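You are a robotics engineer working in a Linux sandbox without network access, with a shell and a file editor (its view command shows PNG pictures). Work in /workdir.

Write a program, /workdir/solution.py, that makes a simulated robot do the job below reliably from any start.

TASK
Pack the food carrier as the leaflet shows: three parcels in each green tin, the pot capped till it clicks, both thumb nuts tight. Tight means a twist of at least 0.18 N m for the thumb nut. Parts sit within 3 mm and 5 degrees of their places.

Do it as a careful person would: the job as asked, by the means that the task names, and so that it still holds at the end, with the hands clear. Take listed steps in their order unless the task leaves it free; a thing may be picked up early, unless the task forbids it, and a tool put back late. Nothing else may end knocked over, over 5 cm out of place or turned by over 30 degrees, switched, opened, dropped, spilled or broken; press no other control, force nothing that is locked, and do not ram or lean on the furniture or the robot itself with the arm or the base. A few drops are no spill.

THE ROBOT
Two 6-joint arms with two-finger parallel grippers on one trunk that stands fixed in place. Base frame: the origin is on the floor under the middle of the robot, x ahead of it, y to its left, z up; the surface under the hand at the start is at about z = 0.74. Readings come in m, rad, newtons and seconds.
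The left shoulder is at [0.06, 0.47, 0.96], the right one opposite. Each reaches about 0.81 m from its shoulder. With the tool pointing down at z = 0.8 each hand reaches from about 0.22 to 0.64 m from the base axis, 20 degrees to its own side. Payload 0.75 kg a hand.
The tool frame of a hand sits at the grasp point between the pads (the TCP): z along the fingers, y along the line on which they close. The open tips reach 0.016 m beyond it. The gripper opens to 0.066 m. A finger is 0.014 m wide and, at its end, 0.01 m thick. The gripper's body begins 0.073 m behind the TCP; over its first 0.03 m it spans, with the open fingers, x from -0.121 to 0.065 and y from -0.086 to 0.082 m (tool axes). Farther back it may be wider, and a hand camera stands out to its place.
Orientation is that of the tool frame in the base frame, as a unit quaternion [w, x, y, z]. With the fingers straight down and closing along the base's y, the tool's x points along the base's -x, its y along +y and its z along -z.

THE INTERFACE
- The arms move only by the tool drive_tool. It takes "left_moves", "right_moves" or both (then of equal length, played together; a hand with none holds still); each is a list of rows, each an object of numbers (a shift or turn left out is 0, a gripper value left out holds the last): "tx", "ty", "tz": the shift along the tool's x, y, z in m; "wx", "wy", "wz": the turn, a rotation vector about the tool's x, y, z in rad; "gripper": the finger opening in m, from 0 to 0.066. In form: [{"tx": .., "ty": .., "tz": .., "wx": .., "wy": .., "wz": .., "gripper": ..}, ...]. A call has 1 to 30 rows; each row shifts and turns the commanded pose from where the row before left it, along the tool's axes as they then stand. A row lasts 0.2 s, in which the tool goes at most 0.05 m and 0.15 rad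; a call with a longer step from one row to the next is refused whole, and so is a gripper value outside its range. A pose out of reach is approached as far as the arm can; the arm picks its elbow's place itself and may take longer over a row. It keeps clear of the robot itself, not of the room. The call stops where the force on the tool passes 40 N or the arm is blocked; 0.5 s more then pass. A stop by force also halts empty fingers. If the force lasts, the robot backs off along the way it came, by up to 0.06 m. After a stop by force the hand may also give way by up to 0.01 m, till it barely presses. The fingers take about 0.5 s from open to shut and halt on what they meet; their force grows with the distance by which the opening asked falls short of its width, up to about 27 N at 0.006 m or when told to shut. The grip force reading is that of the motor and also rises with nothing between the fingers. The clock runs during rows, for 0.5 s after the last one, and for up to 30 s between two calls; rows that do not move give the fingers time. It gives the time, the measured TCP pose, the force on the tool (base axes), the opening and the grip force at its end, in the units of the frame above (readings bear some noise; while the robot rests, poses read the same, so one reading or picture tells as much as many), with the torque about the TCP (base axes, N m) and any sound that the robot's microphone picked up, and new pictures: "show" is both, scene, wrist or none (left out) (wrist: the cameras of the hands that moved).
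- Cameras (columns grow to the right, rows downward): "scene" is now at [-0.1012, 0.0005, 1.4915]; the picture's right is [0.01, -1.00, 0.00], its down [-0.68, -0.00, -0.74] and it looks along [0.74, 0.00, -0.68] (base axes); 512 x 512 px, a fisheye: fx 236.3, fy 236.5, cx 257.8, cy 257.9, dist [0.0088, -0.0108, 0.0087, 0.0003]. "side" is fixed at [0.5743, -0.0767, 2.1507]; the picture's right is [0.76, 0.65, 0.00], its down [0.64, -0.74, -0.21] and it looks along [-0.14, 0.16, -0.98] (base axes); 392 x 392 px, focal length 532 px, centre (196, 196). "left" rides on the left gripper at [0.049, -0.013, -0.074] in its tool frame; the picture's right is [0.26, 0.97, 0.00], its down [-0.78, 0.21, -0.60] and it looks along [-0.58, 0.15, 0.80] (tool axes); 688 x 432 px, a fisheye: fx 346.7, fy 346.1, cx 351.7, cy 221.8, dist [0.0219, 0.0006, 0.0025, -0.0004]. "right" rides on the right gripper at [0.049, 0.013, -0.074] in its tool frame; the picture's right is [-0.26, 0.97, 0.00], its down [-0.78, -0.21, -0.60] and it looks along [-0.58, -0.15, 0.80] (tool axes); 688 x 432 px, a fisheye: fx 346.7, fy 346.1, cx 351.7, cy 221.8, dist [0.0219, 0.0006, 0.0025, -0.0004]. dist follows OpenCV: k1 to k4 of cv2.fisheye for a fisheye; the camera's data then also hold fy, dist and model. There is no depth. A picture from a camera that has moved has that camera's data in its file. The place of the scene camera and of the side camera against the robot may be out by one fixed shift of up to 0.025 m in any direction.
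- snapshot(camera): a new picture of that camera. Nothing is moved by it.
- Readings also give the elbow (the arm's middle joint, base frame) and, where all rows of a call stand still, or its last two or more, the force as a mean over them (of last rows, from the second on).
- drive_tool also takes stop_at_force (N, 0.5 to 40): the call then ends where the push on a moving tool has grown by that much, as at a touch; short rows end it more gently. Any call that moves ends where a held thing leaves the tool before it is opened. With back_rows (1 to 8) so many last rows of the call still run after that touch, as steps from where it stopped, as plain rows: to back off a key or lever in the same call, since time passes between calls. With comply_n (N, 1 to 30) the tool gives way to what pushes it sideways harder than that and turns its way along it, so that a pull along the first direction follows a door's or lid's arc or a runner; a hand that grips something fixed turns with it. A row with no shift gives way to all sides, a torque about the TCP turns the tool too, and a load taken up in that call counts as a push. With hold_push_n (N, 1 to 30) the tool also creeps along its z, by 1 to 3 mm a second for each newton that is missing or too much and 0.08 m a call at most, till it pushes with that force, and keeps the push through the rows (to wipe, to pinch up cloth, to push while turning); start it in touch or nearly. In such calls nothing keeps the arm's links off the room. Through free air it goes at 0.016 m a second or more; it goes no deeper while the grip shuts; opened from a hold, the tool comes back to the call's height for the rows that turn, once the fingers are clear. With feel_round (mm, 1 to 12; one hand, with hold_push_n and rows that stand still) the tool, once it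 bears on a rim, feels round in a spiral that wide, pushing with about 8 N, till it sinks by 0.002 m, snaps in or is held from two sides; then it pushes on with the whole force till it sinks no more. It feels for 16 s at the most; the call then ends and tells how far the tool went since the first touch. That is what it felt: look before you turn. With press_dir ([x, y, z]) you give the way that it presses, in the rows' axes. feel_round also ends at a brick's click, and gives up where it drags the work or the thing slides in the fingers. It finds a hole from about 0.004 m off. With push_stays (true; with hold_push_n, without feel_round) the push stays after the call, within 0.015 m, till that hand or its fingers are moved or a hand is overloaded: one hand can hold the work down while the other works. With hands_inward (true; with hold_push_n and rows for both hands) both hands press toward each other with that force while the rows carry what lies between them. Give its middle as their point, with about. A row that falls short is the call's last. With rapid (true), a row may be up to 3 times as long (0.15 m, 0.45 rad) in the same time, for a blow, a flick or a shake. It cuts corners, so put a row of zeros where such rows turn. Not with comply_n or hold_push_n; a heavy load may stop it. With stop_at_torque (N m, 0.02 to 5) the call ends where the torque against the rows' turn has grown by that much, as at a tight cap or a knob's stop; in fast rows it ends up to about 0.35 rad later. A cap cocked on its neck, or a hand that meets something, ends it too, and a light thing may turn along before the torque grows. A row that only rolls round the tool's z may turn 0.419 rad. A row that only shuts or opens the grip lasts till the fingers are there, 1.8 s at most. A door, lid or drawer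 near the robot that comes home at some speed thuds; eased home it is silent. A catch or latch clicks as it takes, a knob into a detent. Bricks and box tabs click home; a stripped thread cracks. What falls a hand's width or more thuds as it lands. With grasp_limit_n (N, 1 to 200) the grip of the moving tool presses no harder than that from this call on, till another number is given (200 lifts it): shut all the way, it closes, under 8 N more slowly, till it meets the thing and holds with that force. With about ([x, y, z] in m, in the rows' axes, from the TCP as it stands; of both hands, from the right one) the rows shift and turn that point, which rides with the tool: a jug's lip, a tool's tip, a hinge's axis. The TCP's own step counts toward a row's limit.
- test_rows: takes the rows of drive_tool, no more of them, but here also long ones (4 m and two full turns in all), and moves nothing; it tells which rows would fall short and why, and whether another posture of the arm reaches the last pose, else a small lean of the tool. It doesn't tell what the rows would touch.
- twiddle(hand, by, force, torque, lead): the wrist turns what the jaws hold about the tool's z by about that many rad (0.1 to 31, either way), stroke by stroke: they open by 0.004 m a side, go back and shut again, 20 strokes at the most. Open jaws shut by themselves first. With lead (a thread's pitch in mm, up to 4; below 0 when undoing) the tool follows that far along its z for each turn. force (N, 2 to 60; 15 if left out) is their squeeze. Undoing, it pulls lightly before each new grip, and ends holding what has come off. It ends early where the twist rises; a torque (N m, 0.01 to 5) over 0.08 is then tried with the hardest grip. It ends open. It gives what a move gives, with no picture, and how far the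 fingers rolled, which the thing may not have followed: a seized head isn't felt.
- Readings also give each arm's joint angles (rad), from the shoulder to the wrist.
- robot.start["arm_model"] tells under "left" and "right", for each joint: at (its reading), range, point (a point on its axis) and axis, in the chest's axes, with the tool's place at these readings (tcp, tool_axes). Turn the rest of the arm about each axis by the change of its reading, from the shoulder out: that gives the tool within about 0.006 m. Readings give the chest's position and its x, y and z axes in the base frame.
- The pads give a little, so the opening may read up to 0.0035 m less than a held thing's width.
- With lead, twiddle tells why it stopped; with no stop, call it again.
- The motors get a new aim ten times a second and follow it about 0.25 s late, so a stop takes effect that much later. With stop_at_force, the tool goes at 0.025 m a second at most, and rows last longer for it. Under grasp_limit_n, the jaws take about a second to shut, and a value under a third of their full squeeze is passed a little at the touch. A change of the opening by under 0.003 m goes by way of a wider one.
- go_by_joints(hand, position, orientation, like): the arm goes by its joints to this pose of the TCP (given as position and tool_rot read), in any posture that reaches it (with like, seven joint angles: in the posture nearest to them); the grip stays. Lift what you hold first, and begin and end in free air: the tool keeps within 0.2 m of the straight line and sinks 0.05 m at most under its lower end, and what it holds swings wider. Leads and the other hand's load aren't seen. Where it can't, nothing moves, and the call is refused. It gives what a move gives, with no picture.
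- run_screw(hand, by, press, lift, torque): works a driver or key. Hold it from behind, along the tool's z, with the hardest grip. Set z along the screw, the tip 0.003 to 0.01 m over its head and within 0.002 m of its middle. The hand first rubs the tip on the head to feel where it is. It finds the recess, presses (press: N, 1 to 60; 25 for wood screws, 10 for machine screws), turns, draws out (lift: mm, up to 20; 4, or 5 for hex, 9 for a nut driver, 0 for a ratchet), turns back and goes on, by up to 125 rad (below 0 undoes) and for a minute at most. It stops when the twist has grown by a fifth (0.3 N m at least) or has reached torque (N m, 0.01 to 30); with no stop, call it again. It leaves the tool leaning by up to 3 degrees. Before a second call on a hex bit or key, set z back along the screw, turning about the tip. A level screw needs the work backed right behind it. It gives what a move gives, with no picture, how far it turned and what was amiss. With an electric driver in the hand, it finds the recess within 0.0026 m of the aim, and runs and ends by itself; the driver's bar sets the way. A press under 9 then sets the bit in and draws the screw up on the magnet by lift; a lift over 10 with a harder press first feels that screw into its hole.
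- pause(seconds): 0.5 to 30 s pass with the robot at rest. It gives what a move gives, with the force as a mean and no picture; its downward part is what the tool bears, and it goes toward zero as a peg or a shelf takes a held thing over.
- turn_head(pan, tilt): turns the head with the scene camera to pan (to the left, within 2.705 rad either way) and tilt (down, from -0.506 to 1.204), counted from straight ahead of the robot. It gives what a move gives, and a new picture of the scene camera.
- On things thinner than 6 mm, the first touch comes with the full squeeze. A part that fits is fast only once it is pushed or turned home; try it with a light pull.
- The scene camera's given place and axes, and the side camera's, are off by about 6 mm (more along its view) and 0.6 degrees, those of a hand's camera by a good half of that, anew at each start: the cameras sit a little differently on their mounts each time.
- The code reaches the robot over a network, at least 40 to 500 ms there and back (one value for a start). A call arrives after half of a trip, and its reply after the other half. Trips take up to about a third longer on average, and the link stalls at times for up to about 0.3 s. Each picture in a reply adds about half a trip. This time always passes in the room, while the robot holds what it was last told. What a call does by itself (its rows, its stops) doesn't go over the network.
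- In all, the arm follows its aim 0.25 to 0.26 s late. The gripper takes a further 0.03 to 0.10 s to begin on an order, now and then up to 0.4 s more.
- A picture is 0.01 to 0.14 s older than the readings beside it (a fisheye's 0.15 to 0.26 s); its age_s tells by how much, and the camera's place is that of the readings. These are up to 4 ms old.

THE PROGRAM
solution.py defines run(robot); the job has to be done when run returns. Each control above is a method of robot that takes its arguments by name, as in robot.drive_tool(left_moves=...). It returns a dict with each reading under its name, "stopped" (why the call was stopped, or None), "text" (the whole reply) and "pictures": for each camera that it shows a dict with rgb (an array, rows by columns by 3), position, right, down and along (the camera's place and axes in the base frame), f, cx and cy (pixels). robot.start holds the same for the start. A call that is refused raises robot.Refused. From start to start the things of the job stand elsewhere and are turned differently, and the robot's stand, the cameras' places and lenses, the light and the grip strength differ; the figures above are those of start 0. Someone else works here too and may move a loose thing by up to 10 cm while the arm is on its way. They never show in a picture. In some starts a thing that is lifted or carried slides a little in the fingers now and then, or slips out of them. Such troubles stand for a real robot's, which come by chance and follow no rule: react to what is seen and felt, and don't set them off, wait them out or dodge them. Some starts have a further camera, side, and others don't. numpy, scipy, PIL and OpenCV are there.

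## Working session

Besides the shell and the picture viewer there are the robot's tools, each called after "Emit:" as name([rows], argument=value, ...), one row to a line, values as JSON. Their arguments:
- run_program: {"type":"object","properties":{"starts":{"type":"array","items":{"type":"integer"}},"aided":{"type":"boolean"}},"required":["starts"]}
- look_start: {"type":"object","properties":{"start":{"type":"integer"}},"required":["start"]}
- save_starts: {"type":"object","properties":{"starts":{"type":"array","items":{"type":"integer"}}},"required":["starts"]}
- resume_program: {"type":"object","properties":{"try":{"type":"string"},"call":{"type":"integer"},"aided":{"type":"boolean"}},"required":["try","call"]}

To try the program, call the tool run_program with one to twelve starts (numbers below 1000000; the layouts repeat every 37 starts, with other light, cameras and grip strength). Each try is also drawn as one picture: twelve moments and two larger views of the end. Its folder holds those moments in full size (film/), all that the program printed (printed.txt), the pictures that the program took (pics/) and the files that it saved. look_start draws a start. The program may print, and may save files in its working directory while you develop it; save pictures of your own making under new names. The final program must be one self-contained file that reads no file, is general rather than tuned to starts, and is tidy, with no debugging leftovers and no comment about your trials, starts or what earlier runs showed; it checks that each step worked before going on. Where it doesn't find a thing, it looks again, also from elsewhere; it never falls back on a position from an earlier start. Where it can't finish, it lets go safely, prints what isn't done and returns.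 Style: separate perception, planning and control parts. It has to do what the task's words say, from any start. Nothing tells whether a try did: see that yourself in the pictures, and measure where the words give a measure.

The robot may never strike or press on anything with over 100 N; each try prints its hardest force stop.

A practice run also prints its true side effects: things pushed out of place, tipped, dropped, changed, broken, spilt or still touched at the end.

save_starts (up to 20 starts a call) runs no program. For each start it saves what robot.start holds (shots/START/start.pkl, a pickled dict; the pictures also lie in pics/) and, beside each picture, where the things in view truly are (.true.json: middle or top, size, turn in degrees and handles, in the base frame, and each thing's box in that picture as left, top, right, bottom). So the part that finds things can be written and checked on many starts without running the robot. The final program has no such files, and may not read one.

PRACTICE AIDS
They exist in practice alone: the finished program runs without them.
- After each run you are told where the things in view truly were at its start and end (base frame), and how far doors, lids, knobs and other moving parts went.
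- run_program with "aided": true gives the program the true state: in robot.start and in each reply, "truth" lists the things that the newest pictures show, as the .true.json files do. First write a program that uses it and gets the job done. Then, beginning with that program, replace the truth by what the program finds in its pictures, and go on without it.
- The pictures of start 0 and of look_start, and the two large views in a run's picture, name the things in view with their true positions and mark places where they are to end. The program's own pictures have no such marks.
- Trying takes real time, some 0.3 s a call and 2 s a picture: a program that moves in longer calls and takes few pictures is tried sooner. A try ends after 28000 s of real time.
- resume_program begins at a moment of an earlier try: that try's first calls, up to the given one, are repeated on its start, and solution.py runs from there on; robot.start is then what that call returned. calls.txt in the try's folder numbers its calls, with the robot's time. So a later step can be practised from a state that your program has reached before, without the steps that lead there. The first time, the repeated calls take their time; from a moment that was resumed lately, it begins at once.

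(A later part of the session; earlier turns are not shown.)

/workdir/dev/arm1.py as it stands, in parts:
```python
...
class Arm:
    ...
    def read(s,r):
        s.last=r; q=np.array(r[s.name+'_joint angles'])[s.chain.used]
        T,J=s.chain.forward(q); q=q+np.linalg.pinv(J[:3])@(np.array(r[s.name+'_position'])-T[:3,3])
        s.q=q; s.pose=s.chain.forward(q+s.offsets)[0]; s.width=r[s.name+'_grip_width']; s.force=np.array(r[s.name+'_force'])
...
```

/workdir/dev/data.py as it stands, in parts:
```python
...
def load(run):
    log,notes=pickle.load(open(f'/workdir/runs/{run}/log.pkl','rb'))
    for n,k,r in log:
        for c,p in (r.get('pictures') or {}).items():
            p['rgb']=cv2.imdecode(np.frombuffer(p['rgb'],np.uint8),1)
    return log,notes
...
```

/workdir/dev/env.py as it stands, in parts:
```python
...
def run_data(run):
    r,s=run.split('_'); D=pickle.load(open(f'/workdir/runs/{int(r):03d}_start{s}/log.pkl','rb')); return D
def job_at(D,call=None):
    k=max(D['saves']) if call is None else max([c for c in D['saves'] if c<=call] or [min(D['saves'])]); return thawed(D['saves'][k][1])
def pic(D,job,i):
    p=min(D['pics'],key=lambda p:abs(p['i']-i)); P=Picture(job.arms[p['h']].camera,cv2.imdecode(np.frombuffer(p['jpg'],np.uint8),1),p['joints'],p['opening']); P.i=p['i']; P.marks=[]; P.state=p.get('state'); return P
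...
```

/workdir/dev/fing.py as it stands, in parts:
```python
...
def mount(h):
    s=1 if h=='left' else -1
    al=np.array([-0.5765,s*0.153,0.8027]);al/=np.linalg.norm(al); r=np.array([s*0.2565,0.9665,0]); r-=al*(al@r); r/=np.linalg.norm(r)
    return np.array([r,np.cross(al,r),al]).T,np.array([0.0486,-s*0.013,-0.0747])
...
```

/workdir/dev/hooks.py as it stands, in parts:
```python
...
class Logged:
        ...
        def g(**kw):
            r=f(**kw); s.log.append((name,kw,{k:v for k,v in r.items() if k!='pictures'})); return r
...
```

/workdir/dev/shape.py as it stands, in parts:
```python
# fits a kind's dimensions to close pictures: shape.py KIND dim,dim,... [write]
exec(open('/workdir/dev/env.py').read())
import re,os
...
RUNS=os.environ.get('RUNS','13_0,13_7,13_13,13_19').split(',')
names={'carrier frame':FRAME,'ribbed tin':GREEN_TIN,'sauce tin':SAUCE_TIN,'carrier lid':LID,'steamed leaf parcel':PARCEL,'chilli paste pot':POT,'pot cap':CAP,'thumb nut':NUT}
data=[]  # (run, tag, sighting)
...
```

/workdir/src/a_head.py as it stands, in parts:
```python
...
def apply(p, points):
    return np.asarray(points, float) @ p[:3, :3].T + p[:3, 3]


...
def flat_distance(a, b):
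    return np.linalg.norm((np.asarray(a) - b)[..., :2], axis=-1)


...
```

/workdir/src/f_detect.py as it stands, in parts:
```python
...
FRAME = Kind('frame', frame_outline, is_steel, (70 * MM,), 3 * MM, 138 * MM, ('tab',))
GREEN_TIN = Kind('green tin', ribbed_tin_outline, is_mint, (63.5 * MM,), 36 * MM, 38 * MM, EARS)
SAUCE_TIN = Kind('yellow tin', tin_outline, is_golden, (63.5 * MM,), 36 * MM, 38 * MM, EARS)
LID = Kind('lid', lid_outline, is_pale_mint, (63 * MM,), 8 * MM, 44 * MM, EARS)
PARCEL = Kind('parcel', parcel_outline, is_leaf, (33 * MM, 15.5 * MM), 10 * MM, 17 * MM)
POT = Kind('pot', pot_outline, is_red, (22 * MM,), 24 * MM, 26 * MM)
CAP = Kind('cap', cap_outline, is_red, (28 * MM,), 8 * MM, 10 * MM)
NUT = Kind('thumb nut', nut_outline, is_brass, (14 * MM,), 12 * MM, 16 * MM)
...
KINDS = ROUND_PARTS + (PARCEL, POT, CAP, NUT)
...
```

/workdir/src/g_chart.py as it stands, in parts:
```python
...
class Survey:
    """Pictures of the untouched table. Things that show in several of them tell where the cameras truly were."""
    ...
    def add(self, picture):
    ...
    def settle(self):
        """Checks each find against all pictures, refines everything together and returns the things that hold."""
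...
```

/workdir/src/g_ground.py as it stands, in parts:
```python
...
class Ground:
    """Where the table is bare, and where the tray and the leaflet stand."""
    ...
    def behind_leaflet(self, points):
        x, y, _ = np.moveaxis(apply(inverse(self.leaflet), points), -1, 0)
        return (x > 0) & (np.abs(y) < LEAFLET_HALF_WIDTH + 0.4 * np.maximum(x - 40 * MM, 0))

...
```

```bash
cd /workdir && export OMP_NUM_THREADS=1 OPENBLAS_NUM_THREADS=1 && cat > dev/resurvey.py <<'E'
# replays the survey of earlier runs offline
exec(open('/workdir/dev/env.py').read())
names={'carrier frame':FRAME,'ribbed tin':GREEN_TIN,'sauce tin':SAUCE_TIN,'carrier lid':LID,'steamed leaf parcel':PARCEL,'chilli paste pot':POT,'pot cap':CAP,'thumb nut':NUT}
def replay(run,n=14):
    D=run_data(run); job=job_at(D,0)
    for a in job.arms.values():
        a.chain.offsets.angles=np.zeros(6); a.chain.base.pose=a.chain.base.expected; a.camera.mount.pose=a.camera.mount.expected; a.camera.table_colours=[]
    sv=Survey([a.camera for a in job.arms.values()])
    for p in D['pics'][:n]: sv.add(pic(D,job,p['i']))
    return D,job,sv,sv.settle()
if sys.argv[0].endswith('resurvey.py'):
  for run in sys.argv[1:]:
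    t0=time.time(); D,job,sv,things=replay(run); g=Ground(sv.pictures); things=[t for t in things if not g.behind_leaflet(t.position)]
    truth={}
    for n,k,r in D['log'][:50]:
        for t in r.get('truth') or []:
            if t['name'] in names: truth[(t['name'],tuple(t['centre']))]=t
    errs=[];miss=[];used=set()
    for t in truth.values():
        c=[th for th in things if th.kind is names[t['name']] and flat_distance(th.position,np.array(t['centre']))<.015]
        if c: errs.append(apply(c[0].pose,(0,0,c[0].kind.height/2))-t['centre']); used.add(id(c[0]))
        else: miss.append(t['name'])
    errs=np.array(errs)*1e3
    print(run,'mean',errs.mean(0),'sd',errs.std(0),'miss',miss,'extra',[(t.kind.name,t.votes,t.position) for t in things if id(t) not in used],'minvotes',{k.name[:4]:min([t.votes for t in things if t.kind is k and id(t) in used] or [0]) for k in KINDS},round(time.time()-t0))
E
(python3 dev/resurvey.py 13_0 13_7 12_4 & python3 dev/resurvey.py 13_13 13_19 10_2; wait)
```

```text
13_13 mean [ 1.9 -1.  -0. ] sd [0.4 0.3 0.3] miss [] extra [('pot', 1, array([0.3, 0.8, 0.7]))] minvotes {'fram': 7, 'gree': 4, 'yell': 6, 'lid': 6, 'parc': 5, 'pot': 5, 'cap': 6, 'thum': 5} 19
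13_19 mean [-2.1 -2.5 -0.6] sd [0.8 0.5 0.8] miss [] extra [] minvotes {'fram': 5, 'gree': 3, 'yell': 6, 'lid': 7, 'parc': 2, 'pot': 5, 'cap': 6, 'thum': 5} 20
13_0 mean [-1.2  4.1 -0.3] sd [1.5 0.7 0.4] miss [] extra [('pot', 1, array([0.2, 0.8, 0.7]))] minvotes {'fram': 8, 'gree': 3, 'yell': 8, 'lid': 9, 'parc': 4, 'pot': 5, 'cap': 5, 'thum': 5} 21
13_7 mean [ 4.4 -1.1 -0.3] sd [1.4 0.7 0.3] miss [] extra [('pot', 1, array([ 0.7, -0.5,  0.7]))] minvotes {'fram': 6, 'gree': 4, 'yell': 6, 'lid': 8, 'parc': 6, 'pot': 5, 'cap': 6, 'thum': 5} 21
12_4 mean [-4.2  2.3 -0.3] sd [0.6 0.3 0.4] miss [] extra [] minvotes {'fram': 6, 'gree': 4, 'yell': 5, 'lid': 6, 'parc': 3, 'pot': 6, 'cap': 4, 'thum': 3} 17Traceback (most recent call last):
  File "/workdir/dev/resurvey.py", line 13, in <module>
    t0=time.time(); D,job,sv,things=replay(run); g=Ground(sv.pictures); things=[t for t in things if not g.behind_leaflet(t.position)]
                                    ~~~~~~^^^^^
  File "/workdir/dev/resurvey.py", line 5, in replay
    D=run_data(run); job=job_at(D,0)
                         ~~~~~~^^^^^
  File "<string>", line 10, in job_at
ValueError: min() iterable argument is empty
```

```bash
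cd /workdir && awk '($1>=256 && $1<=264)||($1>=295&&$1<=303)||($1>=119&&$1<=125)||($1>=146&&$1<=153)' runs/012_start4/notes.txt | grep -v -E "test ok|  fit" | cut -c1-130; python3 - <<'E'
import pickle
D=pickle.load(open('runs/013_start7/log.pkl','rb'))
for i in (66,83,100,119,139):
    r=D['log'][i-1][2]; print(i,r['left_grip_width'],r['right_grip_width'],r['left_finger_force'],r['right_finger_force'])
seen=set()
for t in D['log'][0][2]['truth']:
    if t['name'] not in seen: seen.add(t['name']); print({k:v for k,v in t.items() if k in('name','size','foot_top_z','handles','top')})
E
```

```text
119   l p [356.  205.9 793.3] e [-0.1 -0.7  0.4  0.3 -0.1 -0.3] F [ 0.4 -1.2  5.7] w 28.60 
120 held parcel [358.4 207.8 772.8] yaw 83.4 tilt 1.3 err [-4.4  4.9  3.3] yaw 0.4 truetilt 1 True
120 base green tin [392.5 204.2 747. ] yaw -97.1 tilt 0.2 err [-3.4  1.2 -0. ] yaw -0.1 truetilt 0
121   l p [355.4 206.8 792.1] e [ 0.4  0.3 -0.9 -0.2 -0.2  0.2] F [ 2.3 -0.4  4.1] w 28.60 
122   l p [355.5 206.1 778.4] e [ 0.5 -0.4  3.4 -0.1  0.1  0.2] F [-7.8  6.1 13.6] w 28.60 
123   l p [359.3 206.1 779.2] e [ 4.3 -0.4  4.2 -0.3 -0.5  0.2] F [-4.9  5.1 10.3] w 34.40 
124   l p [356.1 206.  820.5] e [-3.2 -0.1 -3.7  0.2  0.2 -0.1] F [ 1.2  0.4 -8.3] w 33.70 
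146   l p [425.7 195.1 790.1] e [-0.2  0.2  0.6 -0.2 -0.1  0.2] F [ 2.3 -1.5  4. ] w 28.10 
147 held parcel [426.7 200.2 773.2] yaw -96.7 tilt 1.4 err [-4.1 -1.6  2.7] yaw 0.3 truetilt 2 True
147 base green tin [391.5 204.4 746.9] yaw -97.1 tilt 0.2 err [-3.4  1.5 -0.1] yaw -0.1 truetilt 0
148   l p [425.4 195.7 789.3] e [ 0.5  0.9  0.3 -0.   0.1  0.2] F [ 1.4 -1.   4.5] w 28.10 
149   l p [424.9 194.6 789.5] e [-0.1 -0.1  0.5  0.3 -0.1 -0.2] F [-0.3  1.8  2.9] w 28.10 
150   l p [426.6 195.1 774.4] e [ 1.6  0.3  3.3 -0.1 -0.3  0.2] F [ 0.9 -0.4  7.6] w 28.10 
151   l p [423.2 195.3 770.4] e [-1.7  0.5 -0.7  0.3  0.3  0.4] F [-1.6  1.3  4.7] w 33.30 
152   l p [425.  193.8 814.5] e [ 1.8 -1.4 -0.8 -0.1 -0.1 -0.1] F [ 1.9 -0.8 -7.7] w 33.30 
257   l p [426.4 199.9 859.6] e [-0.6 -1.9  2.9 -0.8  0.   0.1] F [ 1.4 -1.5  4.9] w 28.40 
258 held parcel [426.5 196.5 840.4] yaw 82.9 tilt 1.5 err [-3.3 -2.4  3.9] yaw 0.9 truetilt 1 True
259   l p [426.6 202.7 827.9] e [-0.2  0.7 -1.3 -0.4  0.1  0.1] F [-3.6  3.4  2.7] w 28.40 
260 held parcel [426.9 199.5 808.7] yaw 82.7 tilt 0.6 err [-4.1 -2.5  4.2] yaw 0.7 truetilt 1 False
260 base green tin [392.1 203.6 784.4] yaw 82.6 tilt 0.2 err [-3.9  0.7 -0.6] yaw 0.6 truetilt 0
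261   l p [427.9 202.  822.4] e [ 1.4 -0.2 11.4  0.2 -0.5 -0.5] F [-5.6  3.6 20.6] w 28.40 
262   l p [428.6 201.7 822.1] e [ 2.1 -0.5 11.1  0.2 -0.6 -0.3] F [-7.9  6.7 18.6] w 32.60 
263   l p [426.9 202.  856.6] e [ -1.7   0.3 -10.5   0.2   0.6   0.2] F [ 0.2 -1.  -7.6] w 33.40 
296   l p [356.3 202.2 858.1] e [-0.8 -2.2  3.7 -0.6  0.2 -0.1] F [ 1.7 -0.6  4. ] w 28.20 
297 held parcel [356.3 206.2 841.2] yaw -97.4 tilt 1.7 err [-3.4  4.3  3.7] yaw 0.6 truetilt 1 True
298   l p [358.2 204.2 826.8] e [ 1.2  0.2  0.   0.1 -0.1 -0.1] F [ 2.9 -1.3  2.7] w 28.20 
299 held parcel [358.6 208.4 810. ] yaw -97.5 tilt 0.1 err [-3.3  4.4  3.5] yaw 0.5 truetilt 1 False
299 base green tin [392.6 203.7 784.3] yaw 82.6 tilt 0.2 err [-3.3  0.8 -0.7] yaw 0.6 truetilt 0
300   l p [360.6 202.5 820.5] e [ 3.1 -1.6 11.8 -0.8 -1.   0.4] F [-4.4  5.  27.6] w 28.10 
301   l p [359.  202.4 820.6] e [ 1.5 -1.7 11.9 -0.8 -0.8  0.4] F [-9.6  9.5 26.2] w 31.60 
302   l p [358.2 202.8 853.4] e [ -0.8   0.4 -12.2   0.7   0.8  -0.4] F [ 0.7 -0.1 -7.3] w 33.10 
66 0.066 0.0462 0.0 14.2
83 0.066 0.0539 0.1 19.1
100 0.066 0.0246 0.0 18.8
119 0.0282 0.0414 13.7 0.0
139 0.0111 0.0414 23.8 0.1
{'name': 'carrier frame', 'size': [0.184, 0.14, 0.138], 'foot_top_z': [0.74, 0.878]}
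{'name': 'ribbed tin', 'size': [0.177, 0.134, 0.038], 'foot_top_z': [0.74, 0.778]}
{'name': 'steamed leaf parcel', 'size': [0.066, 0.029, 0.017], 'foot_top_z': [0.744, 0.761]}
{'name': 'sauce tin', 'size': [0.177, 0.134, 0.038], 'foot_top_z': [0.74, 0.778]}
{'name': 'chilli paste pot', 'size': [0.048, 0.048, 0.026], 'foot_top_z': [0.74, 0.766]}
{'name': 'carrier lid', 'size': [0.177, 0.132, 0.044], 'foot_top_z': [0.74, 0.784]}
{'name': 'pot cap', 'size': [0.055, 0.055, 0.01], 'foot_top_z': [0.74, 0.75]}
{'name': 'thumb nut', 'size': [0.026, 0.025, 0.016], 'foot_top_z': [0.74, 0.756]}
{'name': 'press spindle', 'size': [0.026, 0.026, 0.055], 'foot_top_z': [0.746, 0.801]}
```

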